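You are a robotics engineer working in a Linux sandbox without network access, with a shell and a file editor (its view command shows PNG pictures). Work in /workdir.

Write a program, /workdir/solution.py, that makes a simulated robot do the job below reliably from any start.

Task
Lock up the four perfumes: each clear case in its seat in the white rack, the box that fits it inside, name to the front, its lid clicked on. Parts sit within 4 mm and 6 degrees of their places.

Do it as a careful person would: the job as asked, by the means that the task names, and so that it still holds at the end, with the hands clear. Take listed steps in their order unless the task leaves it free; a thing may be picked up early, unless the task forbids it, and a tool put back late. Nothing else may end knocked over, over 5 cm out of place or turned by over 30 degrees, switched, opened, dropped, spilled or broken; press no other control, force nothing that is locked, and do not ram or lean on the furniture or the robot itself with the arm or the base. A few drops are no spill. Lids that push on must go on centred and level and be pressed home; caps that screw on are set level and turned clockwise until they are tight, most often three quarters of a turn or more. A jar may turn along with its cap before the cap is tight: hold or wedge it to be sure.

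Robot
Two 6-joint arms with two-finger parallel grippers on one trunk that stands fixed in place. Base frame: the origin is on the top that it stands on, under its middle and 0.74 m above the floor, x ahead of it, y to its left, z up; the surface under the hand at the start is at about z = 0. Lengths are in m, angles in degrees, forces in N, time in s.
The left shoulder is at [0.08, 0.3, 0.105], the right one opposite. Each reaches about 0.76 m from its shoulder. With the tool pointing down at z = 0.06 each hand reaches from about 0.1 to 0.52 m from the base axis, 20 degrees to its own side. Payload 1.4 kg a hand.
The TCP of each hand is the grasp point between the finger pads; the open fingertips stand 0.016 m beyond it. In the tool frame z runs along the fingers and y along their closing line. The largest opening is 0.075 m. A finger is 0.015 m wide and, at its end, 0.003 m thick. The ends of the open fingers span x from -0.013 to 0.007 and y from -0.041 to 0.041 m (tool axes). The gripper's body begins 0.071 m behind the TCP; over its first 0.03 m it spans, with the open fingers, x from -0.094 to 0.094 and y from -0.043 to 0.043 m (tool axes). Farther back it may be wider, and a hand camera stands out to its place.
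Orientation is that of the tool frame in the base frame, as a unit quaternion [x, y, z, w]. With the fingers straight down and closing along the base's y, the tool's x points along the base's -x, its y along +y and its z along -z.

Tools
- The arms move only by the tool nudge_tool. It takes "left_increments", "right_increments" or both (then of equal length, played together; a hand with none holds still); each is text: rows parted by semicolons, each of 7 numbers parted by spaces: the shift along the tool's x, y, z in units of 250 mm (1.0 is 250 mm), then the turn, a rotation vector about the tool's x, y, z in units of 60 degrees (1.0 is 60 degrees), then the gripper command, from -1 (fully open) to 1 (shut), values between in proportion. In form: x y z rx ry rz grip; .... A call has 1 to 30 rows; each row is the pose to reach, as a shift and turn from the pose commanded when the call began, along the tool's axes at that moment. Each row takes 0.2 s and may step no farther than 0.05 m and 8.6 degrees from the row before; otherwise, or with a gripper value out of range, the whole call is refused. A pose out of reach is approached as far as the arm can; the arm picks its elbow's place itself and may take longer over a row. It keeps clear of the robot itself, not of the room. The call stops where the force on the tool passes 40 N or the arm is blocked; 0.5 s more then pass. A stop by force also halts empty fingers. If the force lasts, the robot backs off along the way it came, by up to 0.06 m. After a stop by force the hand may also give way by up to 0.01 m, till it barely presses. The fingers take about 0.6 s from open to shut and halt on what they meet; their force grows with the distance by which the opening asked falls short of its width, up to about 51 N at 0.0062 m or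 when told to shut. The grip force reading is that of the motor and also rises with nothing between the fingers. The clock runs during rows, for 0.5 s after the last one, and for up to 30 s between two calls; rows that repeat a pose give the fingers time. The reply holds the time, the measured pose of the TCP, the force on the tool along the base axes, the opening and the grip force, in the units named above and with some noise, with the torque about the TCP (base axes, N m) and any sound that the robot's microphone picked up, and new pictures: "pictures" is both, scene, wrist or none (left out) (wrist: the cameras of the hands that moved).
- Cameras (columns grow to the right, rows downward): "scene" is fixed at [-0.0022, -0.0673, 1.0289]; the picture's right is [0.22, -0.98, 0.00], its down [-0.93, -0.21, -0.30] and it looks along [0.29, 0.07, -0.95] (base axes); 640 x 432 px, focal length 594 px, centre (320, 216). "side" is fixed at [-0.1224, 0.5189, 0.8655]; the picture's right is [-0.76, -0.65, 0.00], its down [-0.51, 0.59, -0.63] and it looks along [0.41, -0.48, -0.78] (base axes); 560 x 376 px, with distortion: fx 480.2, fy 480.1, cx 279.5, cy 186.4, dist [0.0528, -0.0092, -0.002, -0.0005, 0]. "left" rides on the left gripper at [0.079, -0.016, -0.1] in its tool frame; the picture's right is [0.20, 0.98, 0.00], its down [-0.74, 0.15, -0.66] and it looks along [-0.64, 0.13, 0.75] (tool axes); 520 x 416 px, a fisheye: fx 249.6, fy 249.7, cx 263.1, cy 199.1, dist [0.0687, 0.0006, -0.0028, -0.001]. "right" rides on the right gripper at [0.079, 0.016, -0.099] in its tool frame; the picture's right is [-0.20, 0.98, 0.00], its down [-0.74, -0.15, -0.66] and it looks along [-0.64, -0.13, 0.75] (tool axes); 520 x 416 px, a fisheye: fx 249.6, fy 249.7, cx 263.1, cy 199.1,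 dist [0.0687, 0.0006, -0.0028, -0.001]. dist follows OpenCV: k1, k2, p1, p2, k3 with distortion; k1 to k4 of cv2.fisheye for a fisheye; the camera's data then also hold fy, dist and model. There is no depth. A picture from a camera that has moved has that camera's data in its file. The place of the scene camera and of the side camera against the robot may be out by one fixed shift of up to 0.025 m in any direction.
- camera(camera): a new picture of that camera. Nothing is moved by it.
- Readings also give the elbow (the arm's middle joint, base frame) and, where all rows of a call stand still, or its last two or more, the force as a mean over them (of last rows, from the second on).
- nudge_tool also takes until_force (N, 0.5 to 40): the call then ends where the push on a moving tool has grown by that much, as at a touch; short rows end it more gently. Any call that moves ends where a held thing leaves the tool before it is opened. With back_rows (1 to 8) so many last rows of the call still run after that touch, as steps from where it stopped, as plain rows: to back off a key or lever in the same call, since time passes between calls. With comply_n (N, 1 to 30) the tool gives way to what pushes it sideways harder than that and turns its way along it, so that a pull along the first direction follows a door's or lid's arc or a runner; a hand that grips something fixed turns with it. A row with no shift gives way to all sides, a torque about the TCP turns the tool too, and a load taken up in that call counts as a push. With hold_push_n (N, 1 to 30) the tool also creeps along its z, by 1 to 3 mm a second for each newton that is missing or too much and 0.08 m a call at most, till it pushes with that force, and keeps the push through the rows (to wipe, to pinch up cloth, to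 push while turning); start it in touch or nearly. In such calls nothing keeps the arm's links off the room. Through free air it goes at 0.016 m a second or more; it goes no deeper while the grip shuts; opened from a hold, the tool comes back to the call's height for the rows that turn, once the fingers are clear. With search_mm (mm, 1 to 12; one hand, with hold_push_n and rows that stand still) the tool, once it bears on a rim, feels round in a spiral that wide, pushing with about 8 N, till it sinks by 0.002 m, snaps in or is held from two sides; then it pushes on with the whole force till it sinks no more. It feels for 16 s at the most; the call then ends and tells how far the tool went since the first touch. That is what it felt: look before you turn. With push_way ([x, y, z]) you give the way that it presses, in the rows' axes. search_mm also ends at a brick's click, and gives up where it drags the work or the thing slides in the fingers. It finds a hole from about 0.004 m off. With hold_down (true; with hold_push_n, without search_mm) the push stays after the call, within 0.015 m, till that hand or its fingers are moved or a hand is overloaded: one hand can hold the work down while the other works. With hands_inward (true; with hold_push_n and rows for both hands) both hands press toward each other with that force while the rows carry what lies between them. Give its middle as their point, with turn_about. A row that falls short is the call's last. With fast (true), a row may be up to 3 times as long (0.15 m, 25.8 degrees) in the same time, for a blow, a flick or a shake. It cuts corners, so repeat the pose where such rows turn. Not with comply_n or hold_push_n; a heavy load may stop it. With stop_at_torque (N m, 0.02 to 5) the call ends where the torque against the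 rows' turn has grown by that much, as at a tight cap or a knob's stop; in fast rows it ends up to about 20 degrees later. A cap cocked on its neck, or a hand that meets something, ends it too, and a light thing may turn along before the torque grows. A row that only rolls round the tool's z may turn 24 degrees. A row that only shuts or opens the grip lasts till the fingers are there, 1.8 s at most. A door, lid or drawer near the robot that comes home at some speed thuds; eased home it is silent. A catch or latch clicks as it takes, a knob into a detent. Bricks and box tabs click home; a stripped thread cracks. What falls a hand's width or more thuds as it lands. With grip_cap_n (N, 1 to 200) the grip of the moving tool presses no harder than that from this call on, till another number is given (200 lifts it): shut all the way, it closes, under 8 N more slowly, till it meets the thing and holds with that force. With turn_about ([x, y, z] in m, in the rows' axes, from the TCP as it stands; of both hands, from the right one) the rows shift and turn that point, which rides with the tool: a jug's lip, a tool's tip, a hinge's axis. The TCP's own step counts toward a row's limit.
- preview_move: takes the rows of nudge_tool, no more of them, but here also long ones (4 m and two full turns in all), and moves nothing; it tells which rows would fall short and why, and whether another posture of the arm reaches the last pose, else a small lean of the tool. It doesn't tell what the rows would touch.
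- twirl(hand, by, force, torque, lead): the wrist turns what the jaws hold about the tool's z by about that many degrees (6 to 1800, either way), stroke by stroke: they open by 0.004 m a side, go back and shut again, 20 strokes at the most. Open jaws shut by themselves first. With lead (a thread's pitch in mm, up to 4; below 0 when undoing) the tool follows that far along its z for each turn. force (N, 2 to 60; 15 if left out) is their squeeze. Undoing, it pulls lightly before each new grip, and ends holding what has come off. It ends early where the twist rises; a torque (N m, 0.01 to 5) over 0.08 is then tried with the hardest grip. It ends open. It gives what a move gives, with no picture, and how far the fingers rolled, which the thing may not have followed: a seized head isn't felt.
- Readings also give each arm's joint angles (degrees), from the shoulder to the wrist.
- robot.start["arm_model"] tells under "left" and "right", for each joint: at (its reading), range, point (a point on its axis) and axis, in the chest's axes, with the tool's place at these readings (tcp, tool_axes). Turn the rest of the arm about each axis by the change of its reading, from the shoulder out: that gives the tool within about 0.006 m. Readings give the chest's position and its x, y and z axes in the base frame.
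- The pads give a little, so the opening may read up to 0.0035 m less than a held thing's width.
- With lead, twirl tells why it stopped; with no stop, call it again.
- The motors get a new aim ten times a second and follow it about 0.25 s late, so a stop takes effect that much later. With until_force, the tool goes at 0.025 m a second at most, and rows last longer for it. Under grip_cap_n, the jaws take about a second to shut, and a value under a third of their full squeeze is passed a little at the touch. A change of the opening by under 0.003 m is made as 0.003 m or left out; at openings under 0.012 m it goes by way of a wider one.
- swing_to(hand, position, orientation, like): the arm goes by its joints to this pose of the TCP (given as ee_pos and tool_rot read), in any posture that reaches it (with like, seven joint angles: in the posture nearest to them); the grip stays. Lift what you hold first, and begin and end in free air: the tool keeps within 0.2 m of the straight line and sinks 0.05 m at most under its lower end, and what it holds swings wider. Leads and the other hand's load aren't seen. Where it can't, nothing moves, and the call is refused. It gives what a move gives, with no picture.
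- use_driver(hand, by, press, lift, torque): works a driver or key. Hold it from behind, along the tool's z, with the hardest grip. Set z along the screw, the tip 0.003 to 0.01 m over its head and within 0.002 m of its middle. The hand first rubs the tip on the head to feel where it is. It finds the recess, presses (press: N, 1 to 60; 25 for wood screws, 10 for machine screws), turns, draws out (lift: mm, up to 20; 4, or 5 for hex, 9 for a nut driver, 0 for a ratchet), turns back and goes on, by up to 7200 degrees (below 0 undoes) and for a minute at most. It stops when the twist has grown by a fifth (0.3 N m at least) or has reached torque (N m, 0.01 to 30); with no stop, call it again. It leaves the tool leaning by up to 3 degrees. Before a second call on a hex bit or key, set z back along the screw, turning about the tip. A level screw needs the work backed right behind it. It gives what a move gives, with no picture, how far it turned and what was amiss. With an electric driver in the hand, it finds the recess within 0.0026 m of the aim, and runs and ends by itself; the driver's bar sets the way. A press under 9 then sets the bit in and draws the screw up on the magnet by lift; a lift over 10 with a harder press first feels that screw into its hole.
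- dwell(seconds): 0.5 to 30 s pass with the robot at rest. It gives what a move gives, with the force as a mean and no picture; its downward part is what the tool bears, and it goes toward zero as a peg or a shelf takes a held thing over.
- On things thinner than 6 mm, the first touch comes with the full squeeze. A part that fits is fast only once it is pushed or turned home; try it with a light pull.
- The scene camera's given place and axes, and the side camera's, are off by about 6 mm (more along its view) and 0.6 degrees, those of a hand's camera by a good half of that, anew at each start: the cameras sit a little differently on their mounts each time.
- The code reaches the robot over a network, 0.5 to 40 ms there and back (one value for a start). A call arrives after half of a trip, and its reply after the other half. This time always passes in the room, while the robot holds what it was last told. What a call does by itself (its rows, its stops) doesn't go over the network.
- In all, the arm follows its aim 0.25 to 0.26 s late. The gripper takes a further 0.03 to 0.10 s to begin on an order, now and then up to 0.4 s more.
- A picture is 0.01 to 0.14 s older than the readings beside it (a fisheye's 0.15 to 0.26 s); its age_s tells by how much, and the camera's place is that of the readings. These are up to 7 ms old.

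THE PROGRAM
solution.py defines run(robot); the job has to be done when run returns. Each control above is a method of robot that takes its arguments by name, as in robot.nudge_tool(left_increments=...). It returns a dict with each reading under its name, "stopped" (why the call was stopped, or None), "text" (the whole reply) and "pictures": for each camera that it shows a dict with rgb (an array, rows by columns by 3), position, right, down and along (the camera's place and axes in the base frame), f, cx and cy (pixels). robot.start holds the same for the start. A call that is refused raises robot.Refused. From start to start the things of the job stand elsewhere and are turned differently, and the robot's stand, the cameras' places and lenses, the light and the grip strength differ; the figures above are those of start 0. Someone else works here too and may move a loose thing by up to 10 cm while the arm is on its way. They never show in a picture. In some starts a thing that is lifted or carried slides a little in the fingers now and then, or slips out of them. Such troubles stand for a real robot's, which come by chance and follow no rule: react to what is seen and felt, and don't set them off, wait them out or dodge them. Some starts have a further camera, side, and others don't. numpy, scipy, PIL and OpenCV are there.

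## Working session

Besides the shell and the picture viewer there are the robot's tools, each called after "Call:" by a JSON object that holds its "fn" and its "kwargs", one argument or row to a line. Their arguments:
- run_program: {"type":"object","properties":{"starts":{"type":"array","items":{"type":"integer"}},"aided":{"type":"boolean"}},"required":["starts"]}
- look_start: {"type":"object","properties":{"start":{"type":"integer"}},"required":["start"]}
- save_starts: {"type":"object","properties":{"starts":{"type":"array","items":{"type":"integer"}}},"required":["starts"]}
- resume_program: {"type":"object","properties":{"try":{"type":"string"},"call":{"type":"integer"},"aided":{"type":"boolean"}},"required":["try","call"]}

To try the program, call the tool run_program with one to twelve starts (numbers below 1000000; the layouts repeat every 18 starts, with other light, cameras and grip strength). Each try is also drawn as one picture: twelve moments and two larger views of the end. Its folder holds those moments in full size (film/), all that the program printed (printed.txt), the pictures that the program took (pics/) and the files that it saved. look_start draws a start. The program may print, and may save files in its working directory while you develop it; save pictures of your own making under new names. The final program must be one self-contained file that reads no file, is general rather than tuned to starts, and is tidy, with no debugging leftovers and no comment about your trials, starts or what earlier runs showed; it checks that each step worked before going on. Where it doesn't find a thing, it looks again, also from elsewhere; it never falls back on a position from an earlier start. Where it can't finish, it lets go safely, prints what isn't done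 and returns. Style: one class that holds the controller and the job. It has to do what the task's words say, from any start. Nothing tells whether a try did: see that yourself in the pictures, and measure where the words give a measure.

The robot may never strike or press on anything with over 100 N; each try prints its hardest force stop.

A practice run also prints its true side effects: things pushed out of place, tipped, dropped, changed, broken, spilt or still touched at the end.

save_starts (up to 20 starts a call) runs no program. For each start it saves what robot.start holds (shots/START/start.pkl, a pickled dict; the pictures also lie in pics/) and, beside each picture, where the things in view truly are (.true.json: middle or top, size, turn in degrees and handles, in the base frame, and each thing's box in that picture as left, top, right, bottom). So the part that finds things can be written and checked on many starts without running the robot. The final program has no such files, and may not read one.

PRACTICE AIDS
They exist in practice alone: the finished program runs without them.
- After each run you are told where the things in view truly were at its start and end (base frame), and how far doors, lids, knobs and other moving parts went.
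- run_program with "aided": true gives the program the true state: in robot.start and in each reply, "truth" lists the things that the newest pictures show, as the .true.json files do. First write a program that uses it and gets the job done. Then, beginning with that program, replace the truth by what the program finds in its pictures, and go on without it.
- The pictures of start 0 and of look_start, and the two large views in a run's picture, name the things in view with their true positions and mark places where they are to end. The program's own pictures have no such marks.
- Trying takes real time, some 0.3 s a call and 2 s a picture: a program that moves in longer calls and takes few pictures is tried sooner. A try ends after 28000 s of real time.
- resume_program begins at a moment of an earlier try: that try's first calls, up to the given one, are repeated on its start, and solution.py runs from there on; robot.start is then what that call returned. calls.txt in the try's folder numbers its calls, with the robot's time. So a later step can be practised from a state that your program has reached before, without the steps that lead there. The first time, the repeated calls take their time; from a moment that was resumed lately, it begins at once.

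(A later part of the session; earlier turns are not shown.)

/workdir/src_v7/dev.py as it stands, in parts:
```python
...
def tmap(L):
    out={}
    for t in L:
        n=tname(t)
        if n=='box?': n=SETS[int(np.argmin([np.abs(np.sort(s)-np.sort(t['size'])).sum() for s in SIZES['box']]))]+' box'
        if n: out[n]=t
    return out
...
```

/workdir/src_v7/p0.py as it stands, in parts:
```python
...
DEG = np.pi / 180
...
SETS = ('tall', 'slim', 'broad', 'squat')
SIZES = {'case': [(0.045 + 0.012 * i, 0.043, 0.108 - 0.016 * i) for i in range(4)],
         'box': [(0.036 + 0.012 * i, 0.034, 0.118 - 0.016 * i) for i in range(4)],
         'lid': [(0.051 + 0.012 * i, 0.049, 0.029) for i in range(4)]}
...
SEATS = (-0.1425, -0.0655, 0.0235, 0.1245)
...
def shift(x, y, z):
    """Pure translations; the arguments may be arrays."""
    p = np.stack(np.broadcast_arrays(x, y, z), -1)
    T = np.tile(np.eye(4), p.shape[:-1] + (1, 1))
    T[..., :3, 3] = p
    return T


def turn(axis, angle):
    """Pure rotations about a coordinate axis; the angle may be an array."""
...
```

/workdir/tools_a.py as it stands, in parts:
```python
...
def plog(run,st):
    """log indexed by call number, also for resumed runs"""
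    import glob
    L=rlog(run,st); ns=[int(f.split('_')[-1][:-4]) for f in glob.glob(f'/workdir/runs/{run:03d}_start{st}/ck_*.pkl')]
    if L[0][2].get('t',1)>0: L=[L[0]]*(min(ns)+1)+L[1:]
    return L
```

Call:
{"fn": "run_program", "kwargs": {
  "starts": [430,431,432,433,434,435,436,437,438,439,440,441],
  "aided": true
}}

```text
start 430: the program ran to its end; ended at 839 s after 366 calls; force stops 0; side effects: none; picture: runs/032_start430/film.png
truly, at the start (base frame, m): perfume rack middle [0.411, -0.091, 0.011], turned -90.0 degrees; tall security case middle [0.344, 0.251, 0.054], turned -115.0 degrees; perfume box middle [0.475, -0.335, 0.059], turned 83.0 degrees; slim security case middle [0.449, 0.15, 0.046], turned -110.0 degrees; perfume box middle [0.209, -0.421, 0.051], turned -114.0 degrees; broad security case middle [0.418, 0.262, 0.038], turned -94.0 degrees; perfume box middle [0.334, -0.329, 0.043], turned -67.0 degrees; squat security case middle [0.352, 0.149, 0.03], turned -92.0 degrees; perfume box middle [0.554, -0.357, 0.035], turned -114.0 degrees; tall case lid middle [0.256, -0.145, 0.015], turned -148.0 degrees; slim case lid middle [0.295, -0.038, 0.015], turned -90.0 degrees; broad case lid middle [0.264, -0.286, 0.015], turned -92.0 degrees; squat case lid middle [0.185, -0.042, 0.015], turned -78.0 degrees; buff tester bottle middle [0.43, 0.39, 0.037], turned -99.0 degrees; bottle pump middle [0.33, 0.403, 0.052], turned -90.0 degrees; pump holder middle [0.33, 0.435, 0.028], turned -90.0 degrees
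truly, at the end (base frame, m): perfume rack middle [0.411, -0.091, 0.011], turned -90.0 degrees; tall security case middle [0.411, 0.052, 0.062], turned -90.0 degrees; perfume box middle [0.409, 0.053, 0.071], turned -90.0 degrees; slim security case middle [0.41, -0.027, 0.054], turned -90.0 degrees; perfume box middle [0.409, -0.028, 0.063], turned -90.0 degrees; broad security case middle [0.411, -0.114, 0.046], turned 90.0 degrees; perfume box middle [0.41, -0.114, 0.055], turned -90.0 degrees; squat security case middle [0.412, -0.215, 0.038], turned -89.0 degrees; perfume box middle [0.41, -0.215, 0.047], turned -89.0 degrees; tall case lid middle [0.411, 0.052, 0.124], turned -91.0 degrees; slim case lid middle [0.41, -0.027, 0.108], turned -89.0 degrees; broad case lid middle [0.411, -0.114, 0.092], turned -90.0 degrees; squat case lid middle [0.412, -0.215, 0.076], turned -89.0 degrees; bottle pump middle [0.33, 0.403, 0.052], turned -90.0 degrees; bottle pump middle [0.33, 0.467, 0.052], turned -90.0 degrees; pump holder middle [0.33, 0.435, 0.028], turned -90.0 degrees
T 55 broad case it is not where it should be
calls 366 pics 94 sim 839 real 881 cpu 57

start 431: the program ran to its end; ended at 881 s after 390 calls; force stops 0; side effects: none; picture: runs/032_start431/film.png
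truly, at the start (base frame, m): perfume rack middle [0.419, -0.048, 0.011], turned -94.0 degrees; tall security case middle [0.262, 0.27, 0.054], turned -77.0 degrees; perfume box middle [0.415, -0.286, 0.059], turned 157.0 degrees; slim security case middle [0.454, 0.189, 0.046], turned 129.0 degrees; perfume box middle [0.252, -0.287, 0.051], turned 160.0 degrees; broad security case middle [0.573, 0.275, 0.038], turned -73.0 degrees; perfume box middle [0.322, -0.278, 0.043], turned -81.0 degrees; squat security case middle [0.333, 0.208, 0.03], turned -89.0 degrees; perfume box middle [0.443, -0.383, 0.035], turned -72.0 degrees; tall case lid middle [0.282, -0.15, 0.015], turned -166.0 degrees; slim case lid middle [0.263, -0.038, 0.015], turned -72.0 degrees; broad case lid middle [0.183, -0.16, 0.015], turned -94.0 degrees; squat case lid middle [0.211, 0.109, 0.015], turned -63.0 degrees; buff tester bottle middle [0.43, 0.44, 0.037], turned -99.0 degrees; bottle pump middle [0.33, 0.453, 0.052], turned -90.0 degrees; pump holder middle [0.33, 0.485, 0.028], turned -90.0 degrees
truly, at the end (base frame, m): perfume rack middle [0.419, -0.048, 0.011], turned -94.0 degrees; tall security case middle [0.429, 0.094, 0.062], turned -95.0 degrees; perfume box middle [0.427, 0.096, 0.071], turned -95.0 degrees; slim security case middle [0.423, 0.017, 0.054], turned 86.0 degrees; perfume box middle [0.422, 0.018, 0.063], turned -94.0 degrees; broad security case middle [0.416, -0.071, 0.046], turned -94.0 degrees; perfume box middle [0.415, -0.072, 0.055], turned -94.0 degrees; squat security case middle [0.41, -0.171, 0.038], turned -94.0 degrees; perfume box middle [0.41, -0.172, 0.047], turned -95.0 degrees; tall case lid middle [0.429, 0.094, 0.124], turned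 -95.0 degrees; slim case lid middle [0.423, 0.017, 0.108], turned -94.0 degrees; broad case lid middle [0.416, -0.071, 0.092], turned -94.0 degrees; squat case lid middle [0.41, -0.171, 0.076], turned -94.0 degrees; bottle pump middle [0.33, 0.453, 0.052], turned -90.0 degrees; bottle pump middle [0.33, 0.517, 0.052], turned -90.0 degrees; pump holder middle [0.33, 0.485, 0.028], turned -90.0 degrees
calls 390 pics 100 sim 881 real 902 cpu 56

start 432: the program ran to its end; ended at 862 s after 374 calls; force stops 0; side effects: none; picture: runs/032_start432/film.png
truly, at the start (base frame, m): perfume rack middle [0.378, 0.047, 0.011], turned -101.0 degrees; tall security case middle [0.288, 0.419, 0.054], turned 110.0 degrees; perfume box middle [0.446, -0.171, 0.059], turned -89.0 degrees; slim security case middle [0.433, 0.321, 0.046], turned -64.0 degrees; perfume box middle [0.235, -0.284, 0.051], turned -92.0 degrees; broad security case middle [0.387, 0.428, 0.038], turned 127.0 degrees; perfume box middle [0.299, -0.204, 0.043], turned -117.0 degrees; squat security case middle [0.301, 0.297, 0.03], turned -81.0 degrees; perfume box middle [0.485, -0.266, 0.035], turned -111.0 degrees; tall case lid middle [0.257, -0.033, 0.015], turned -81.0 degrees; slim case lid middle [0.206, 0.164, 0.015], turned -86.0 degrees; broad case lid middle [0.125, -0.11, 0.015], turned -76.0 degrees; squat case lid middle [0.103, 0.087, 0.015], turned -78.0 degrees; buff tester bottle middle [0.38, 0.54, 0.037], turned -99.0 degrees; perfume rack leaflet middle [0.579, 0.06, 0.133], turned -90.0 degrees; bottle pump middle [0.28, 0.553, 0.052], turned -90.0 degrees
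truly, at the end (base frame, m): perfume rack middle [0.378, 0.047, 0.011], turned -101.0 degrees; tall security case middle [0.404, 0.187, 0.062], turned 79.0 degrees; perfume box middle [0.402, 0.185, 0.071], turned -101.0 degrees; slim security case middle [0.391, 0.11, 0.054], turned -101.0 degrees; perfume box middle [0.389, 0.109, 0.063], turned -101.0 degrees; broad security case middle [0.374, 0.023, 0.046], turned 79.0 degrees; perfume box middle [0.374, 0.023, 0.055], turned -101.0 degrees; squat security case middle [0.355, -0.076, 0.038], turned 79.0 degrees; perfume box middle [0.355, -0.077, 0.047], turned -101.0 degrees; tall case lid middle [0.404, 0.187, 0.124], turned -101.0 degrees; slim case lid middle [0.391, 0.11, 0.108], turned -100.0 degrees; broad case lid middle [0.374, 0.023, 0.092], turned -102.0 degrees; squat case lid middle [0.355, -0.076, 0.076], turned -100.0 degrees; bottle pump middle [0.28, 0.553, 0.052], turned -90.0 degrees; buff tester bottle middle [0.38, 0.54, 0.037], turned -99.0 degrees; pump holder middle [0.28, 0.585, 0.028], turned -90.0 degrees
T 62 broad case it has slid in the fingers
T 311 broad lid it has slid in the fingers
calls 374 pics 94 sim 862 real 920 cpu 55

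start 433: the program ran to its end; ended at 1011 s after 424 calls; force stops 0; side effects: none; picture: runs/032_start433/film.png
truly, at the start (base frame, m): perfume rack middle [0.422, -0.052, 0.011], turned -89.0 degrees; tall security case middle [0.24, 0.304, 0.054], turned -62.0 degrees; perfume box middle [0.418, -0.3, 0.059], turned -98.0 degrees; slim security case middle [0.424, 0.177, 0.046], turned 25.0 degrees; perfume box middle [0.373, -0.405, 0.051], turned -174.0 degrees; broad security case middle [0.339, 0.285, 0.038], turned -172.0 degrees; perfume box middle [0.349, -0.294, 0.043], turned -109.0 degrees; squat security case middle [0.344, 0.203, 0.03], turned -90.0 degrees; perfume box middle [0.489, -0.411, 0.035], turned -125.0 degrees; tall case lid middle [0.29, -0.114, 0.015], turned -116.0 degrees; slim case lid middle [0.256, 0.009, 0.015], turned -130.0 degrees; broad case lid middle [0.166, -0.142, 0.015], turned 43.0 degrees; squat case lid middle [0.145, 0.069, 0.015], turned 66.0 degrees; buff tester bottle middle [0.43, 0.44, 0.037], turned -99.0 degrees; bottle pump middle [0.33, 0.453, 0.052], turned -90.0 degrees; pump holder middle [0.33, 0.485, 0.028], turned -90.0 degrees
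truly, at the end (base frame, m): perfume rack middle [0.422, -0.052, 0.011], turned -89.0 degrees; tall security case middle [0.418, 0.09, 0.062], turned -88.0 degrees; perfume box middle [0.416, 0.091, 0.071], turned -88.0 degrees; slim security case middle [0.419, 0.014, 0.054], turned -88.0 degrees; perfume box middle [0.419, 0.015, 0.063], turned -87.0 degrees; broad security case middle [0.422, -0.076, 0.046], turned 91.0 degrees; perfume box middle [0.421, -0.077, 0.055], turned -89.0 degrees; squat security case middle [0.425, -0.175, 0.038], turned 92.0 degrees; perfume box middle [0.423, -0.176, 0.047], turned -88.0 degrees; tall case lid middle [0.418, 0.09, 0.124], turned -88.0 degrees; slim case lid middle [0.419, 0.014, 0.108], turned -88.0 degrees; broad case lid middle [0.422, -0.076, 0.092], turned -88.0 degrees; squat case lid middle [0.425, -0.175, 0.076], turned 93.0 degrees; bottle pump middle [0.33, 0.453, 0.052], turned -90.0 degrees; bottle pump middle [0.33, 0.517, 0.052], turned -90.0 degrees; pump holder middle [0.33, 0.485, 0.028], turned -90.0 degrees
T 47 squat case it is not where it should be
T 181 tall case it has slid in the fingers
calls 424 pics 107 sim 1012 real 1013 cpu 62

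start 434: the program ran to its end; ended at 779 s after 341 calls; force stops 0; side effects: none; picture: runs/032_start434/film.png
truly, at the start (base frame, m): perfume rack middle [0.412, -0.052, 0.011], turned -89.0 degrees; tall security case middle [0.339, 0.332, 0.054], turned -86.0 degrees; perfume box middle [0.489, -0.3, 0.059], turned 157.0 degrees; slim security case middle [0.429, 0.212, 0.046], turned 107.0 degrees; perfume box middle [0.283, -0.367, 0.051], turned -62.0 degrees; broad security case middle [0.478, 0.301, 0.038], turned -98.0 degrees; perfume box middle [0.361, -0.295, 0.043], turned 75.0 degrees; squat security case middle [0.354, 0.2, 0.03], turned -95.0 degrees; perfume box middle [0.363, -0.434, 0.035], turned -124.0 degrees; tall case lid middle [0.229, -0.102, 0.015], turned -95.0 degrees; slim case lid middle [0.271, 0.066, 0.015], turned -123.0 degrees; broad case lid middle [0.303, -0.197, 0.015], turned -122.0 degrees; squat case lid middle [0.246, 0.177, 0.015], turned 62.0 degrees; buff tester bottle middle [0.43, 0.44, 0.037], turned -99.0 degrees; bottle pump middle [0.33, 0.453, 0.052], turned -90.0 degrees; pump holder middle [0.33, 0.485, 0.028], turned -90.0 degrees
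truly, at the end (base frame, m): perfume rack middle [0.412, -0.052, 0.011], turned -89.0 degrees; tall security case middle [0.41, 0.091, 0.062], turned -90.0 degrees; perfume box middle [0.408, 0.09, 0.071], turned -90.0 degrees; slim security case middle [0.412, 0.013, 0.054], turned 90.0 degrees; perfume box middle [0.412, 0.011, 0.063], turned -91.0 degrees; broad security case middle [0.412, -0.077, 0.046], turned 91.0 degrees; perfume box middle [0.413, -0.078, 0.055], turned -89.0 degrees; squat security case middle [0.413, -0.177, 0.038], turned -90.0 degrees; perfume box middle [0.412, -0.178, 0.047], turned -89.0 degrees; tall case lid middle [0.41, 0.091, 0.124], turned -90.0 degrees; slim case lid middle [0.412, 0.013, 0.108], turned -90.0 degrees; broad case lid middle [0.412, -0.077, 0.092], turned -89.0 degrees; squat case lid middle [0.413, -0.177, 0.076], turned 91.0 degrees; bottle pump middle [0.33, 0.453, 0.052], turned -90.0 degrees; bottle pump middle [0.33, 0.517, 0.052], turned -90.0 degrees; pump holder middle [0.33, 0.485, 0.028], turned -90.0 degrees
calls 341 pics 86 sim 779 real 846 cpu 50

start 435: the program ran to its end; ended at 902 s after 402 calls; force stops 0; side effects: none; picture: runs/032_start435/film.png
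truly, at the start (base frame, m): perfume rack middle [0.41, 0.005, 0.011], turned -81.0 degrees; tall security case middle [0.22, 0.275, 0.054], turned -69.0 degrees; perfume box middle [0.534, -0.23, 0.059], turned -81.0 degrees; slim security case middle [0.476, 0.251, 0.046], turned -59.0 degrees; perfume box middle [0.375, -0.31, 0.051], turned -69.0 degrees; broad security case middle [0.456, 0.343, 0.038], turned -55.0 degrees; perfume box middle [0.342, -0.229, 0.043], turned -66.0 degrees; squat security case middle [0.361, 0.253, 0.03], turned -83.0 degrees; perfume box middle [0.477, -0.232, 0.035], turned -83.0 degrees; tall case lid middle [0.285, -0.107, 0.015], turned -91.0 degrees; slim case lid middle [0.281, -0.001, 0.015], turned -124.0 degrees; broad case lid middle [0.145, -0.019, 0.015], turned -56.0 degrees; squat case lid middle [0.206, 0.165, 0.015], turned -76.0 degrees; buff tester bottle middle [0.43, 0.49, 0.037], turned -99.0 degrees; bottle pump middle [0.33, 0.503, 0.052], turned -90.0 degrees; pump holder middle [0.33, 0.535, 0.028], turned -90.0 degrees
truly, at the end (base frame, m): perfume rack middle [0.41, 0.005, 0.011], turned -81.0 degrees; tall security case middle [0.387, 0.147, 0.062], turned -81.0 degrees; perfume box middle [0.385, 0.148, 0.071], turned -81.0 degrees; slim security case middle [0.4, 0.07, 0.054], turned -82.0 degrees; perfume box middle [0.401, 0.069, 0.063], turned -82.0 degrees; broad security case middle [0.414, -0.017, 0.046], turned -81.0 degrees; perfume box middle [0.414, -0.018, 0.055], turned -81.0 degrees; squat security case middle [0.43, -0.118, 0.038], turned -80.0 degrees; perfume box middle [0.428, -0.118, 0.047], turned -80.0 degrees; tall case lid middle [0.387, 0.147, 0.124], turned -82.0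 degrees; slim case lid middle [0.4, 0.07, 0.108], turned 98.0 degrees; broad case lid middle [0.414, -0.017, 0.092], turned -81.0 degrees; squat case lid middle [0.43, -0.118, 0.076], turned -80.0 degrees; bottle pump middle [0.33, 0.503, 0.052], turned -90.0 degrees; bottle pump middle [0.33, 0.567, 0.052], turned -90.0 degrees; pump holder middle [0.33, 0.535, 0.028], turned -90.0 degrees
T 224 squat box the fingers do not pass
T 296 slim lid it has slid in the fingers
calls 402 pics 103 sim 902 real 975 cpu 60

start 436: the program ran to its end; ended at 878 s after 380 calls; force stops 0; side effects: none; picture: runs/032_start436/film.png
truly, at the start (base frame, m): perfume rack middle [0.393, -0.001, 0.011], turned -92.0 degrees; tall security case middle [0.268, 0.252, 0.054], turned 96.0 degrees; perfume box middle [0.485, -0.225, 0.059], turned -79.0 degrees; slim security case middle [0.441, 0.237, 0.046], turned -93.0 degrees; perfume box middle [0.273, -0.347, 0.051], turned 4.0 degrees; broad security case middle [0.427, 0.368, 0.038], turned -88.0 degrees; perfume box middle [0.315, -0.263, 0.043], turned -68.0 degrees; squat security case middle [0.363, 0.255, 0.03], turned -106.0 degrees; perfume box middle [0.525, -0.346, 0.035], turned -66.0 degrees; tall case lid middle [0.279, -0.033, 0.015], turned -87.0 degrees; slim case lid middle [0.286, 0.056, 0.015], turned -100.0 degrees; broad case lid middle [0.175, -0.006, 0.015], turned -60.0 degrees; squat case lid middle [0.25, 0.159, 0.015], turned -73.0 degrees; buff tester bottle middle [0.43, 0.49, 0.037], turned -99.0 degrees; bottle pump middle [0.33, 0.503, 0.052], turned -90.0 degrees; pump holder middle [0.33, 0.535, 0.028], turned -90.0 degrees
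truly, at the end (base frame, m): perfume rack middle [0.393, -0.001, 0.011], turned -92.0 degrees; tall security case middle [0.395, 0.142, 0.062], turned 89.0 degrees; perfume box middle [0.394, 0.141, 0.071], turned -91.0 degrees; slim security case middle [0.393, 0.064, 0.054], turned -92.0 degrees; perfume box middle [0.392, 0.065, 0.063], turned -92.0 degrees; broad security case middle [0.391, -0.024, 0.046], turned 89.0 degrees; perfume box middle [0.391, -0.026, 0.055], turned -91.0 degrees; squat security case middle [0.389, -0.126, 0.038], turned 88.0 degrees; perfume box middle [0.389, -0.127, 0.047], turned -92.0 degrees; tall case lid middle [0.395, 0.142, 0.124], turned -91.0 degrees; slim case lid middle [0.393, 0.064, 0.108], turned -92.0 degrees; broad case lid middle [0.391, -0.024, 0.092], turned -91.0 degrees; squat case lid middle [0.389, -0.126, 0.076], turned -93.0 degrees; bottle pump middle [0.33, 0.503, 0.052], turned -90.0 degrees; bottle pump middle [0.33, 0.567, 0.052], turned -90.0 degrees; pump holder middle [0.33, 0.535, 0.028], turned -90.0 degrees
calls 380 pics 97 sim 878 real 925 cpu 58

start 437: the program ran to its end; ended at 885 s after 383 calls; force stops 0; side effects: none; picture: runs/032_start437/film.png
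truly, at the start (base frame, m): perfume rack middle [0.375, 0.032, 0.011], turned -87.0 degrees; tall security case middle [0.265, 0.336, 0.054], turned -90.0 degrees; perfume box middle [0.424, -0.184, 0.059], turned -93.0 degrees; slim security case middle [0.5, 0.324, 0.046], turned -101.0 degrees; perfume box middle [0.245, -0.203, 0.051], turned -94.0 degrees; broad security case middle [0.308, 0.438, 0.038], turned -99.0 degrees; perfume box middle [0.337, -0.225, 0.043], turned -44.0 degrees; squat security case middle [0.363, 0.278, 0.03], turned -98.0 degrees; perfume box middle [0.577, -0.221, 0.035], turned 21.0 degrees; tall case lid middle [0.268, 0.008, 0.015], turned -89.0 degrees; slim case lid middle [0.228, 0.081, 0.015], turned 12.0 degrees; broad case lid middle [0.23, -0.078, 0.015], turned -115.0 degrees; squat case lid middle [0.201, 0.206, 0.015], turned -89.0 degrees; buff tester bottle middle [0.43, 0.54, 0.037], turned -99.0 degrees; bottle pump middle [0.33, 0.553, 0.052], turned -90.0 degrees; perfume rack leaflet middle [0.61, 0.061, 0.133], turned -93.0 degrees
truly, at the end (base frame, m): perfume rack middle [0.375, 0.032, 0.011], turned -87.0 degrees; tall security case middle [0.367, 0.175, 0.062], turned -87.0 degrees; perfume box middle [0.366, 0.177, 0.071], turned -87.0 degrees; slim security case middle [0.372, 0.097, 0.054], turned -88.0 degrees; perfume box middle [0.371, 0.098, 0.063], turned -87.0 degrees; broad security case middle [0.375, 0.008, 0.046], turned 92.0 degrees; perfume box middle [0.374, 0.007, 0.055], turned -88.0 degrees; squat security case middle [0.38, -0.092, 0.038], turned -88.0 degrees; perfume box middle [0.381, -0.093, 0.047], turned -89.0 degrees; tall case lid middle [0.367, 0.175, 0.124], turned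 -88.0 degrees; slim case lid middle [0.372, 0.097, 0.108], turned -88.0 degrees; broad case lid middle [0.375, 0.008, 0.092], turned -88.0 degrees; squat case lid middle [0.38, -0.092, 0.076], turned -89.0 degrees; bottle pump middle [0.33, 0.553, 0.052], turned -90.0 degrees; pump holder middle [0.33, 0.585, 0.028], turned -90.0 degrees; bottle pump middle [0.33, 0.617, 0.052], turned -90.0 degrees
T 111 tall case it has slid in the fingers
calls 383 pics 95 sim 885 real 927 cpu 52

start 438: the program ran to its end; ended at 823 s after 355 calls; force stops 0; side effects: none; picture: runs/032_start438/film.png
truly, at the start (base frame, m): perfume rack middle [0.394, 0.021, 0.011], turned -89.0 degrees; tall security case middle [0.255, 0.348, 0.054], turned 57.0 degrees; perfume box middle [0.492, -0.213, 0.059], turned -32.0 degrees; slim security case middle [0.419, 0.252, 0.046], turned -92.0 degrees; perfume box middle [0.374, -0.333, 0.051], turned 15.0 degrees; broad security case middle [0.52, 0.377, 0.038], turned -117.0 degrees; perfume box middle [0.253, -0.26, 0.043], turned -52.0 degrees; squat security case middle [0.329, 0.261, 0.03], turned -156.0 degrees; perfume box middle [0.56, -0.341, 0.035], turned -73.0 degrees; tall case lid middle [0.256, -0.07, 0.015], turned -85.0 degrees; slim case lid middle [0.285, 0.02, 0.015], turned -121.0 degrees; broad case lid middle [0.269, -0.162, 0.015], turned 6.0 degrees; squat case lid middle [0.276, 0.152, 0.015], turned -135.0 degrees; buff tester bottle middle [0.43, 0.49, 0.037], turned -99.0 degrees; bottle pump middle [0.33, 0.503, 0.052], turned -90.0 degrees; pump holder middle [0.33, 0.535, 0.028], turned -90.0 degrees
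truly, at the end (base frame, m): perfume rack middle [0.394, 0.021, 0.011], turned -89.0 degrees; tall security case middle [0.39, 0.163, 0.062], turned 91.0 degrees; perfume box middle [0.389, 0.164, 0.071], turned -89.0 degrees; slim security case middle [0.392, 0.086, 0.054], turned -89.0 degrees; perfume box middle [0.391, 0.087, 0.063], turned -89.0 degrees; broad security case middle [0.393, -0.003, 0.046], turned 91.0 degrees; perfume box middle [0.394, -0.002, 0.055], turned -89.0 degrees; squat security case middle [0.395, -0.104, 0.038], turned 91.0 degrees; perfume box middle [0.395, -0.106, 0.047], turned -89.0 degrees; tall case lid middle [0.39, 0.163, 0.124], turned -90.0 degrees; slim case lid middle [0.392, 0.086, 0.108], turned -90.0 degrees; broad case lid middle [0.393, -0.003, 0.092], turned 92.0 degrees; squat case lid middle [0.395, -0.104, 0.076], turned -89.0 degrees; bottle pump middle [0.33, 0.503, 0.052], turned -90.0 degrees; bottle pump middle [0.33, 0.567, 0.052], turned -90.0 degrees; pump holder middle [0.33, 0.535, 0.028], turned -90.0 degrees
calls 355 pics 90 sim 823 real 883 cpu 53

start 439: the program ran to its end; ended at 973 s after 428 calls; force stops 0; side effects: none; picture: runs/032_start439/film.png
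truly, at the start (base frame, m): perfume rack middle [0.406, -0.047, 0.011], turned -95.0 degrees; tall security case middle [0.297, 0.306, 0.054], turned 53.0 degrees; perfume box middle [0.451, -0.294, 0.059], turned -86.0 degrees; slim security case middle [0.44, 0.203, 0.046], turned -103.0 degrees; perfume box middle [0.381, -0.396, 0.051], turned -101.0 degrees; broad security case middle [0.382, 0.357, 0.038], turned -120.0 degrees; perfume box middle [0.345, -0.305, 0.043], turned -67.0 degrees; squat security case middle [0.363, 0.211, 0.03], turned -93.0 degrees; perfume box middle [0.543, -0.344, 0.035], turned -146.0 degrees; tall case lid middle [0.29, -0.144, 0.015], turned 152.0 degrees; slim case lid middle [0.297, -0.028, 0.015], turned -105.0 degrees; broad case lid middle [0.173, -0.104, 0.015], turned -101.0 degrees; squat case lid middle [0.27, 0.123, 0.015], turned -93.0 degrees; bottle pump middle [0.33, 0.453, 0.052], turned -90.0 degrees; buff tester bottle middle [0.43, 0.44, 0.037], turned -99.0 degrees; pump holder middle [0.33, 0.485, 0.028], turned -90.0 degrees
truly, at the end (base frame, m): perfume rack middle [0.406, -0.047, 0.011], turned -95.0 degrees; tall security case middle [0.42, 0.096, 0.062], turned 85.0 degrees; perfume box middle [0.419, 0.097, 0.071], turned -95.0 degrees; slim security case middle [0.412, 0.019, 0.054], turned -97.0 degrees; perfume box middle [0.414, 0.017, 0.063], turned -97.0 degrees; broad security case middle [0.404, -0.07, 0.046], turned 84.0 degrees; perfume box middle [0.404, -0.071, 0.055], turned -96.0 degrees; squat security case middle [0.394, -0.171, 0.038], turned 85.0 degrees; perfume box middle [0.392, -0.173, 0.047], turned -95.0 degrees; tall case lid middle [0.42, 0.096, 0.124], turned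 -95.0 degrees; slim case lid middle [0.412, 0.019, 0.108], turned -98.0 degrees; broad case lid middle [0.404, -0.07, 0.092], turned -96.0 degrees; squat case lid middle [0.394, -0.171, 0.076], turned -95.0 degrees; bottle pump middle [0.33, 0.453, 0.052], turned -90.0 degrees; bottle pump middle [0.33, 0.517, 0.052], turned -90.0 degrees; pump holder middle [0.33, 0.485, 0.028], turned -90.0 degrees
T 38 squat case it slipped out of the fingers
T 53 squat case it is not where it should be
T 94 squat case it is not where it should be
T 386 squat box it has slid in the fingers
calls 428 pics 112 sim 973 real 993 cpu 66

start 440: the program ran to its end; ended at 1018 s after 428 calls; force stops 0; side effects: none; picture: runs/032_start440/film.png
truly, at the start (base frame, m): perfume rack middle [0.423, -0.042, 0.011], turned -90.0 degrees; tall security case middle [0.287, 0.316, 0.054], turned -164.0 degrees; perfume box middle [0.421, -0.293, 0.059], turned 82.0 degrees; slim security case middle [0.516, 0.209, 0.046], turned -80.0 degrees; perfume box middle [0.263, -0.35, 0.051], turned -100.0 degrees; broad security case middle [0.366, 0.309, 0.038], turned -80.0 degrees; perfume box middle [0.324, -0.298, 0.043], turned 88.0 degrees; squat security case middle [0.341, 0.185, 0.03], turned -95.0 degrees; perfume box middle [0.559, -0.351, 0.035], turned -79.0 degrees; tall case lid middle [0.261, -0.097, 0.015], turned -61.0 degrees; slim case lid middle [0.329, 0.067, 0.015], turned -110.0 degrees; broad case lid middle [0.301, -0.191, 0.015], turned -54.0 degrees; squat case lid middle [0.157, 0.011, 0.015], turned -86.0 degrees; buff tester bottle middle [0.43, 0.44, 0.037], turned -99.0 degrees; bottle pump middle [0.33, 0.453, 0.052], turned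 -90.0 degrees; pump holder middle [0.33, 0.485, 0.028], turned -90.0 degrees
truly, at the end (base frame, m): perfume rack middle [0.423, -0.042, 0.011], turned -90.0 degrees; tall security case middle [0.423, 0.101, 0.062], turned -92.0 degrees; perfume box middle [0.422, 0.102, 0.071], turned -92.0 degrees; slim security case middle [0.423, 0.025, 0.054], turned -90.0 degrees; perfume box middle [0.421, 0.024, 0.063], turned -90.0 degrees; broad security case middle [0.423, -0.066, 0.046], turned 90.0 degrees; perfume box middle [0.422, -0.067, 0.055], turned -90.0 degrees; squat security case middle [0.423, -0.166, 0.038], turned -90.0 degrees; perfume box middle [0.421, -0.167, 0.047], turned -90.0 degrees; tall case lid middle [0.423, 0.101, 0.124], turned -92.0 degrees; slim case lid middle [0.423, 0.025, 0.108], turned -89.0 degrees; broad case lid middle [0.423, -0.066, 0.092], turned 90.0 degrees; squat case lid middle [0.423, -0.166, 0.076], turned -89.0 degrees; bottle pump middle [0.33, 0.453, 0.052], turned -90.0 degrees; bottle pump middle [0.33, 0.517, 0.052], turned -90.0 degrees; pump holder middle [0.33, 0.485, 0.028], turned -90.0 degrees
T 33 squat case it is not where it should be
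calls 428 pics 109 sim 1018 real 1039 cpu 61

start 441: the program ran to its end; ended at 955 s after 405 calls; force stops 0; side effects: none; picture: runs/032_start441/film.png
truly, at the start (base frame, m): perfume rack middle [0.343, 0.094, 0.011], turned -90.0 degrees; tall security case middle [0.225, 0.465, 0.054], turned -81.0 degrees; perfume box middle [0.377, -0.131, 0.059], turned -148.0 degrees; slim security case middle [0.49, 0.366, 0.046], turned -78.0 degrees; perfume box middle [0.164, -0.191, 0.051], turned 137.0 degrees; broad security case middle [0.393, 0.417, 0.038], turned -74.0 degrees; perfume box middle [0.29, -0.181, 0.043], turned -104.0 degrees; squat security case middle [0.312, 0.349, 0.03], turned -95.0 degrees; perfume box middle [0.264, -0.27, 0.035], turned -148.0 degrees; tall case lid middle [0.234, 0.006, 0.015], turned 56.0 degrees; slim case lid middle [0.232, 0.171, 0.015], turned 128.0 degrees; broad case lid middle [0.101, 0.077, 0.015], turned -89.0 degrees; squat case lid middle [0.148, 0.189, 0.015], turned -94.0 degrees; perfume rack leaflet middle [0.538, 0.093, 0.133], turned -92.0 degrees; buff tester bottle middle [0.38, 0.59, 0.037], turned -99.0 degrees; bottle pump middle [0.28, 0.603, 0.052], turned -90.0 degrees
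truly, at the end (base frame, m): perfume rack middle [0.343, 0.094, 0.011], turned -90.0 degrees; tall security case middle [0.343, 0.236, 0.062], turned -90.0 degrees; perfume box middle [0.342, 0.236, 0.071], turned -89.0 degrees; slim security case middle [0.344, 0.159, 0.054], turned -90.0 degrees; perfume box middle [0.343, 0.158, 0.063], turned -90.0 degrees; broad security case middle [0.343, 0.069, 0.046], turned 89.0 degrees; perfume box middle [0.342, 0.068, 0.055], turned -92.0 degrees; squat security case middle [0.342, -0.031, 0.038], turned 90.0 degrees; perfume box middle [0.341, -0.032, 0.047], turned -90.0 degrees; tall case lid middle [0.343, 0.236, 0.124], turned 90.0 degrees; slim case lid middle [0.344, 0.159, 0.108], turned 89.0 degrees; broad case lid middle [0.343, 0.069, 0.092], turned -92.0 degrees; squat case lid middle [0.342, -0.031, 0.076], turned -90.0 degrees; bottle pump middle [0.28, 0.603, 0.052], turned -90.0 degrees; buff tester bottle middle [0.38, 0.59, 0.037], turned -99.0 degrees; perfume rack leaflet middle [0.538, 0.093, 0.133], turned -92.0 degrees
T 63 broad case it has slid in the fingers
T 104 tall case it slipped out of the fingers
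calls 405 pics 102 sim 955 real 990 cpu 62
```

```bash
cd /workdir && export OMP_NUM_THREADS=1 OPENBLAS_NUM_THREADS=1 && cat > t79.py <<'E'
from tr import *
import glob,re,os
rows={k:[] for k in ('case-seat','box-case','box-seat','lid-case','lid-seat')}
for d in sorted(glob.glob('runs/029_start*')+glob.glob('runs/03[12]_start*')):
    run,st=map(int,re.findall(r'(\d+)_start(\d+)',d)[0]); T={}
    for n,k,r in plog(run,st):
        if isinstance(r,dict): T.update(tmap(r.get('truth',[])))
    R=shift(*T['rack']['centre'][:2],0)@turn(2,T['rack']['yaw']*DEG)
    for i,s in enumerate(SETS):
        seat=(R@[SEATS[i],0,0,1])[:2]; p={k:np.array(T[f'{s} {k}']['centre'][:2]) for k in SIZES}; p['seat']=seat
        y={k:T[f'{s} {k}']['yaw'] for k in SIZES}; y['seat']=T['rack']['yaw']
        for key in rows:
            a,b=key.split('-'); rows[key].append((np.linalg.norm(p[a]-p[b])*1000,abs((y[a]-y[b]+90)%180-90)))
for k,v in rows.items(): v=np.array(v); print(k,len(v),'mean',v.mean(0),'p95',np.percentile(v,95,axis=0),'max',v.max(0),'>3.5:',(v[:,0]>3.5).sum())
E
python3 t79.py; sed -n 120,400p src/p0.py
```

```text
case-seat 104 mean [1.2 0.3] p95 [1.9 1. ] max [3. 2.] >3.5: 0
box-case 104 mean [1.5 0.2] p95 [2.2 1. ] max [2.8 1. ] >3.5: 0
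box-seat 104 mean [2.1 0.4] p95 [3.7 2. ] max [4. 2.] >3.5: 11
lid-case 104 mean [0.  0.5] p95 [0. 1.] max [0. 2.] >3.5: 0
lid-seat 104 mean [1.2 0.7] p95 [1.9 2. ] max [3. 3.] >3.5: 0
    return v / (np.linalg.norm(v, axis=-1, keepdims=True) + 1e-12)


def spread(position, degrees):
    """Six standard deviations from those of the position (m) and of the rotation (degrees)."""
    return np.r_[np.broadcast_to(position, 3), np.broadcast_to(degrees, 3) * DEG]


def chain(hand, q):
    """The frames of the six joints and of the tool, by the readings q."""
    s = SIDE[hand]
    angles = (q - np.array([0, 0, 90, 0, 90, 0]) * DEG) * [-s, 1, 1, 1, s, -s]
    T, frames = shift(0.06, 0.3 * s, 0.105), []
    for k, axis in enumerate((2, 1, 1, 1, 2, 0)):
        frames.append(T @ turn(axis, angles[..., k]))
        T = frames[-1] @ shift(*LINKS[k])
    return frames + [T @ turn(1, np.pi / 2)]


def jacobian(hand, q):
    """The tool's twist, in its own axes, for a turn of each joint."""
    s = SIDE[hand]
    *joints, tool = chain(hand, q)
    return np.stack([sign * adjoint(inv(tool) @ T)[:, 3 + axis]
                     for T, axis, sign in zip(joints, (2, 1, 1, 1, 2, 0), (-s, 1, 1, 1, s, -s))], 1)


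def joints_for(hand, T):
    """Inverse kinematics. Out of reach, the elbow comes out straight, which is past its limit."""
    s, x, y, z = SIDE[hand], T[..., :3, 0], T[..., :3, 1], T[..., :3, 2]
    wrist = T[..., :3, 3] - 0.1663 * z - 0.044 * x - [0.06, 0.3 * s, 0.105]
    azimuth = np.arctan2(wrist[..., 1], wrist[..., 0])
    c, n = np.cos(azimuth), np.sin(azimuth)
    pitch = np.arctan2(-z[..., 2], c * z[..., 0] + n * z[..., 1])
    yaw = np.arcsin(np.clip(c * z[..., 1] - n * z[..., 0], -1, 1))
    out = np.hypot(wrist[..., 0], wrist[..., 1]) - 0.02 - 0.074 * np.cos(pitch)
    up = wrist[..., 2] + 0.074 * np.sin(pitch)
    d, upper, fore = np.hypot(out, up), 0.264, np.hypot(0.245, 0.06)
    shoulder = np.arctan2(out, up) - np.arccos(np.clip((d * d + upper ** 2 - fore ** 2) / (2 * d * upper), -1, 1))
    elbow = np.arccos(np.clip((d * d - upper ** 2 - fore ** 2) / (2 * fore * upper), -1, 1)) + np.arctan2(0.06, 0.245)
    top = np.stack([c * np.sin(pitch), n * np.sin(pitch), np.cos(pitch)], -1)
    roll = np.arctan2((y * top).sum(-1), -(x * top).sum(-1))
    return np.stack([-s * azimuth, shoulder, elbow, pitch - shoulder - elbow + np.pi / 2,
                     np.pi / 2 + s * yaw, -s * roll], -1)


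def raised(q, share):
    """Readings drawn up and back by this share of the way to the parking posture."""
    return q + share * (PARK - q) * [0, 1, 1, 1, 0.5, 0]


def box_distance(points, T, size):
    """Signed distance of points from a block that stands on the origin of T."""
    half = np.asarray(size) / 2
    d = np.abs((points - T[:3, 3]) @ T[:3, :3] - [0, 0, half[2]]) - half
    return np.linalg.norm(np.maximum(d, 0), axis=-1) + np.minimum(d.max(-1), 0)


def box_points(size, counts):
    """A grid of points through a block, corners included."""
    axes = [np.linspace(-0.5, 0.5, n) * s for n, s in zip(counts, size)]
    return np.stack(np.meshgrid(*axes), -1).reshape(-1, 3) + [0, 0, size[2] / 2]
```

```bash
cd /workdir && cat src/p4.py
```

```text
    # ------------------------------------------------------------------ moving

    def send(self, hand, aims, passed=(), **options):
        """Plays aims for the joints, a row for each, with more rows where a step is too long.

        passed lists the readings at which joints turn back on the way.
        """
        arm, rows = self.arms[hand], []
        aims = np.clip(aims, LOW, HIGH)
        for a, b in zip([arm.aim, *aims], aims):
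            step = to_twist(inv(chain(hand, a)[-1]) @ chain(hand, b)[-1])
            count = int(max(np.linalg.norm(step[:3]) / 0.04, np.linalg.norm(step[3:]) / (7 * DEG))) + 1
            rows += list(np.linspace(a, b, count + 1)[1:])
        for part in (np.array(rows[k:k + 30]) for k in range(0, len(rows), 30)):
            steps = inv(chain(hand, arm.aim)[-1]) @ chain(hand, part)[-1]
            text = ';'.join(' '.join(f'{v:.6f}' for v in (*(to_twist(T) / spread(0.25, 60)), arm.grip)) for T in steps)
            self.reply = self.robot.nudge_tool(**{hand + '_increments': text}, **options)
            self.snapped |= any(sound in str(self.reply.get('heard')) for sound in ('snap', 'click'))
            stopped, reached = self.reply['stopped'], self.readings(hand)
            short = stopped or 'out of reach' in self.reply['text']
            arm.aim, arm.adrift = (reached, True) if short else (part[-1], arm.adrift)
            slipped = arm.held and self.reply[hand + '_grip_width'] < arm.opening - 0.008
            if stopped or slipped:
                break
        self.arm_moved(hand, [reached] if stopped else [*passed, reached])
        if slipped:
            thing, arm.held = self.things[arm.held], None
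            self.attach(thing.name, None)
            thing.found, thing.fallen = False, True
            raise Trouble('it slipped out of the fingers')
        if stopped or 'meet the other arm' in self.reply['text']:
            raise Trouble(stopped or 'the other arm is in the way')

    def follow(self, hand, path, pace=0.1, halt=True):
        """Moves along a path of readings. Each joint's aim leads by what its friction holds back."""
        arm, aims = self.arms[hand], []
        lead = arm.aim - arm.q
        for a, b in zip([arm.q, *path], path):
            lead = np.where(np.abs(b - a) > 0.05 * DEG, np.sign(b - a) * BAND, lead)
            shares = np.linspace(0, 1, int(np.abs(b - a).max() / pace) + 2 + halt)[1:, None]
            aims += list(a + (b - a) * ((1 - np.cos(np.pi * shares)) / 2 if halt else shares) + lead)
        self.send(hand, aims + aims[-1:] * 2 + [path[-1]], path[:-1])

    def travel(self, hand, end):
        """Goes to the readings end on a free path."""
        arm = self.arms[hand]
        if np.abs(end - arm.q).max() > 1.5 * DEG:
            self.follow(hand, self.route(hand, end)[1:])
        if arm.adrift:
            self.attempt(self.anchor, hand)

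    def anchor(self, hand):
        """Sets the aim outright, as it is only known roughly after a move that ended short."""
        arm = self.arms[hand]
        tool = chain(hand, arm.aim)[-1]
        self.reply = self.robot.swing_to(hand=hand, position=tool[:3, 3].tolist(), like=np.insert(arm.aim / DEG, 2, 0).tolist(),
                                         orientation=Rotation.from_matrix(tool[:3, :3]).as_quat().tolist())
        self.arm_moved(hand, [self.readings(hand)])
        arm.adrift = False

    def glide(self, hand, *poses, step=0.01):
        """Moves the tool in straight lines through these poses, as far as the arm reaches."""
        way = [self.pose(hand)]
        for pose in poses:
            start = way[-1]
            twist = to_twist(inv(start) @ pose)
            count = int(max(np.linalg.norm(twist[:3]), 0.2 * np.linalg.norm(twist[3:])) / step) + 1
            way += [start @ from_twist(twist * share) for share in np.linspace(0, 1, count + 1)[1:]]
        sides = np.sign(np.diff(self.hand_joints(hand, np.array(way)), axis=0))
        path = self.hand_joints(hand, np.array(way[1:]), sides)
        path = path[np.logical_and.accumulate(((path > LOW - DEG) & (path < HIGH + DEG)).all(1))]
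        if len(path):
            self.follow(hand, np.clip(path, LOW, HIGH), halt=False)

    def set_opening(self, hand, opening, **options):
        """Sets the fingers and returns how far apart they are."""
        arm = self.arms[hand]
        arm.grip = 1 - 2 * opening / OPEN
        self.send(hand, [arm.aim] * 3, **options)
        arm.opening = self.reply[hand + '_grip_width']
        return arm.opening

    def creep(self, hand, end, way):
        """Sets some joints finely: they draw back, then come slowly in the given way (1, -1, or 0 to stay)."""
        arm = self.arms[hand]
        end, row = np.where(way != 0, end, arm.aim), ((way > 0).astype(int), np.arange(6))
        last, back = end + way * arm.lead[row], 1.5 * DEG * way
        self.send(hand, [end - back - way * BAND] * 3 + list(np.linspace(last - back, last, 7)[1:]) + [last] * 2 + [end],
                  [np.where(way != 0, end, arm.q) - back])
        arm.lead[row] -= 0.4 * way * np.clip(arm.q - end, -0.5 * DEG, 0.5 * DEG)

    def landing(self, hand, carried, target, q=None):
        """How an upright frame that the hand carries would meet its target if the shoulder alone lowered it.

        Returns its error there, how each joint changes that error, and the readings there.
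        """
        q = np.array(self.arms[hand].q if q is None else q)
        for _ in range(3):
            error = to_twist(inv(target) @ self.hand_pose(hand, q) @ carried)
            J = adjoint(inv(self.mean[hand, 'mount'] @ carried)) @ jacobian(hand, q + self.mean[hand, 'zero'])
            q[1] -= error[2] / J[2, 1]
        return error, J, q

    def lower(self, hand, carried, target, pace=0.006):
        """Brings a carried frame to its target's height with the shoulder alone. Returns how far above it then is."""
        self.follow(hand, [self.landing(hand, carried, target)[2]], pace, halt=False)
        return (inv(target) @ self.pose(hand) @ carried)[2, 3]

    def settle(self, hand, carried, target, gap, levers, tolerance):
        """Trims the joints till a carried frame hangs over its target. Returns how far off it was at first.

        The levers tell how much each of its six errors counts.
        """
        arm, levers = self.arms[hand], np.array(levers)
        subsets = (np.arange(1, 64)[:, None] >> np.arange(6) & 1).astype(bool)
        misses = []
        for tries in range(8):
            error, J, down = self.landing(hand, carried, target)
            height = (arm.q - down)[1] * J[2, 1]
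            misses.append(np.hypot(np.linalg.norm(error * levers), max(0, gap - height - 0.004)))
            if misses[-1] < tolerance * (1 + tries / 10):
                break
            residual = np.r_[error * levers, 0.06 * (height - gap)]
            A = np.vstack([(J - np.outer(J[:, 1], J[2]) / J[2, 1]) * levers[:, None], 0.06 * J[2]])
            options = []
            for moving in subsets:
                B = A * moving
                step = -np.linalg.solve(B.T @ B + 0.004 ** 2 * np.eye(6), B.T @ residual)
                cost = np.sum((residual + B @ step) ** 2) + np.sum((B * SCATTER) ** 2) + 1e-9 * moving.sum()
                options.append((cost + max(0, gap - 0.003 - height - J[2] @ step), moving, step))
            _, moving, step = min(options, key=lambda o: o[0])
            way = np.where(np.abs(J[2]) > 0.1, -np.sign(J[2]), np.where(arm.side < 0, -1, 1)) * moving
            self.creep(hand, arm.q + step + self.mean[hand, 'play'] * (way - arm.side), way)
        return misses[0]

    def push(self, hand, point, force):
        """Presses on a point of the table's frame with this force, by loading each joint with its share."""
        arm, tool = self.arms[hand], self.pose(hand)
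        start, q = arm.aim, arm.q
        wrench = np.r_[force @ tool[:3, :3], np.cross(point - tool[:3, 3], force) @ tool[:3, :3]]
        load = jacobian(hand, q + self.mean[hand, 'zero']).T @ wrench / STIFFNESS
        last = q + load + np.clip(load / 2, -BAND, BAND)
        self.send(hand, list(np.linspace(start, last, 9)[1:]) + [last] * 2)
        self.send(hand, list(np.linspace(last, arm.q, 4)[1:]))
```

```bash
cd /workdir && export OMP_NUM_THREADS=1 OPENBLAS_NUM_THREADS=1 && cat > t80.py <<'E'
from tr import *
import glob,re,os
A=[]
for d in sorted(glob.glob('runs/029_start*')+glob.glob('runs/03[12]_start*')):
    run,st=map(int,re.findall(r'(\d+)_start(\d+)',d)[0]); T={}; first={}; second={}
    for n,k,r in plog(run,st):
        if isinstance(r,dict): T.update(tmap(r.get('truth',[])))
        for s in SETS:
            if f'{s} case' in T and f'{s} box' in T and f'{s} lid' in T:
                c,b,l=(np.array(T[f'{s} {k}']['centre']) for k in SIZES)
                if np.linalg.norm((c-b)[:2])>.03: first[s]=c[:2]
                if np.linalg.norm((c-l)[:2])>.03: second[s]=(c[:2],b[:2])
    R=shift(*T['rack']['centre'][:2],0)@turn(2,T['rack']['yaw']*DEG)
    for i,s in enumerate(SETS):
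        seat=(R@[SEATS[i],0,0,1])[:2]; f=lambda p:(np.array(p[:2])-seat)*1000
        A.append([i,*f(first[s]),*f(second[s][0]),*f(second[s][1]),*f(T[f'{s} case']['centre']),*f(T[f'{s} box']['centre'])])
A=np.array(A); print('case0 case1 box1 case2 box2')
for i in range(4): print(i,A[A[:,0]==i,1:].mean(0),A[A[:,0]==i,1:].std(0))
print(A[np.hypot(*A[:,9:].T)>3.5])
print(T['tall box'])
E
python3 t80.py
```

```text
case0 case1 box1 case2 box2
0 [-0.5  0.6 -0.6  0.5 -2.1  1.4 -0.5  0.3 -1.9  1. ] [1.  0.4 1.1 0.6 1.1 1.  1.1 0.6 1.3 1.1]
1 [-0.4  0.6 -0.6 -0.1 -1.4 -0.1 -0.4 -0.  -1.1 -0.2] [1.  0.6 0.9 0.7 1.5 1.3 1.  0.8 1.5 1.3]
2 [-0.3  0.5 -0.7 -0.1 -1.4 -0.9 -0.5 -0.1 -1.  -0.7] [0.6 0.7 0.5 0.8 0.9 1.2 0.6 0.9 1.  1.2]
3 [-0.4  0.3 -0.4 -0.  -1.4 -0.9 -0.3 -0.2 -1.3 -0.9] [0.8 0.6 1.  0.7 1.4 1.  1.1 0.7 1.3 0.9]
[[ 0.  -2.   0.6 -2.   0.6 -4.   0.6 -2.   0.6 -4.   0.6]
 [ 3.  -1.5  0.3 -2.5  0.3 -3.5 -1.7 -2.5  0.3 -3.5 -0.7]
 [ 2.  -1.   0.5 -1.  -1.5 -3.  -2.5 -1.  -1.5 -3.  -2.5]
 [ 3.  -1.  -0.2 -2.  -0.2 -3.  -2.2 -2.  -1.2 -3.  -2.2]
 [ 0.  -1.7  0.7 -1.7  0.7 -2.7 -0.3 -1.7 -0.3 -3.7 -0.3]
 [ 0.  -2.5  0.5 -2.5  0.5 -3.5  1.5 -1.5  0.5 -3.5  1.5]
 [ 0.  -1.2  1.1 -1.2  0.1 -3.2 -0.9 -1.2  0.1 -3.2 -1.9]
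 [ 0.  -1.5  0.5 -1.5 -0.5 -3.5  1.5 -1.5 -0.5 -3.5  0.5]
 [ 0.  -0.7  1.3 -0.7  1.3 -2.7  2.3 -0.7  1.3 -2.7  2.3]
 [ 0.  -2.  -0.4 -3.   0.6 -4.   0.6 -3.   0.6 -4.  -0.4]
 [ 3.  -1.1  0.  -1.1 -1.  -3.1 -2.  -1.1  0.  -3.1 -2. ]]
{'name': 'perfume box', 'centre': [0.342, 0.236, 0.071], 'size': [0.036, 0.034, 0.118], 'yaw': -89.0, 'tilt': 0, 'foot_top_z': [0.012, 0.13]}
```

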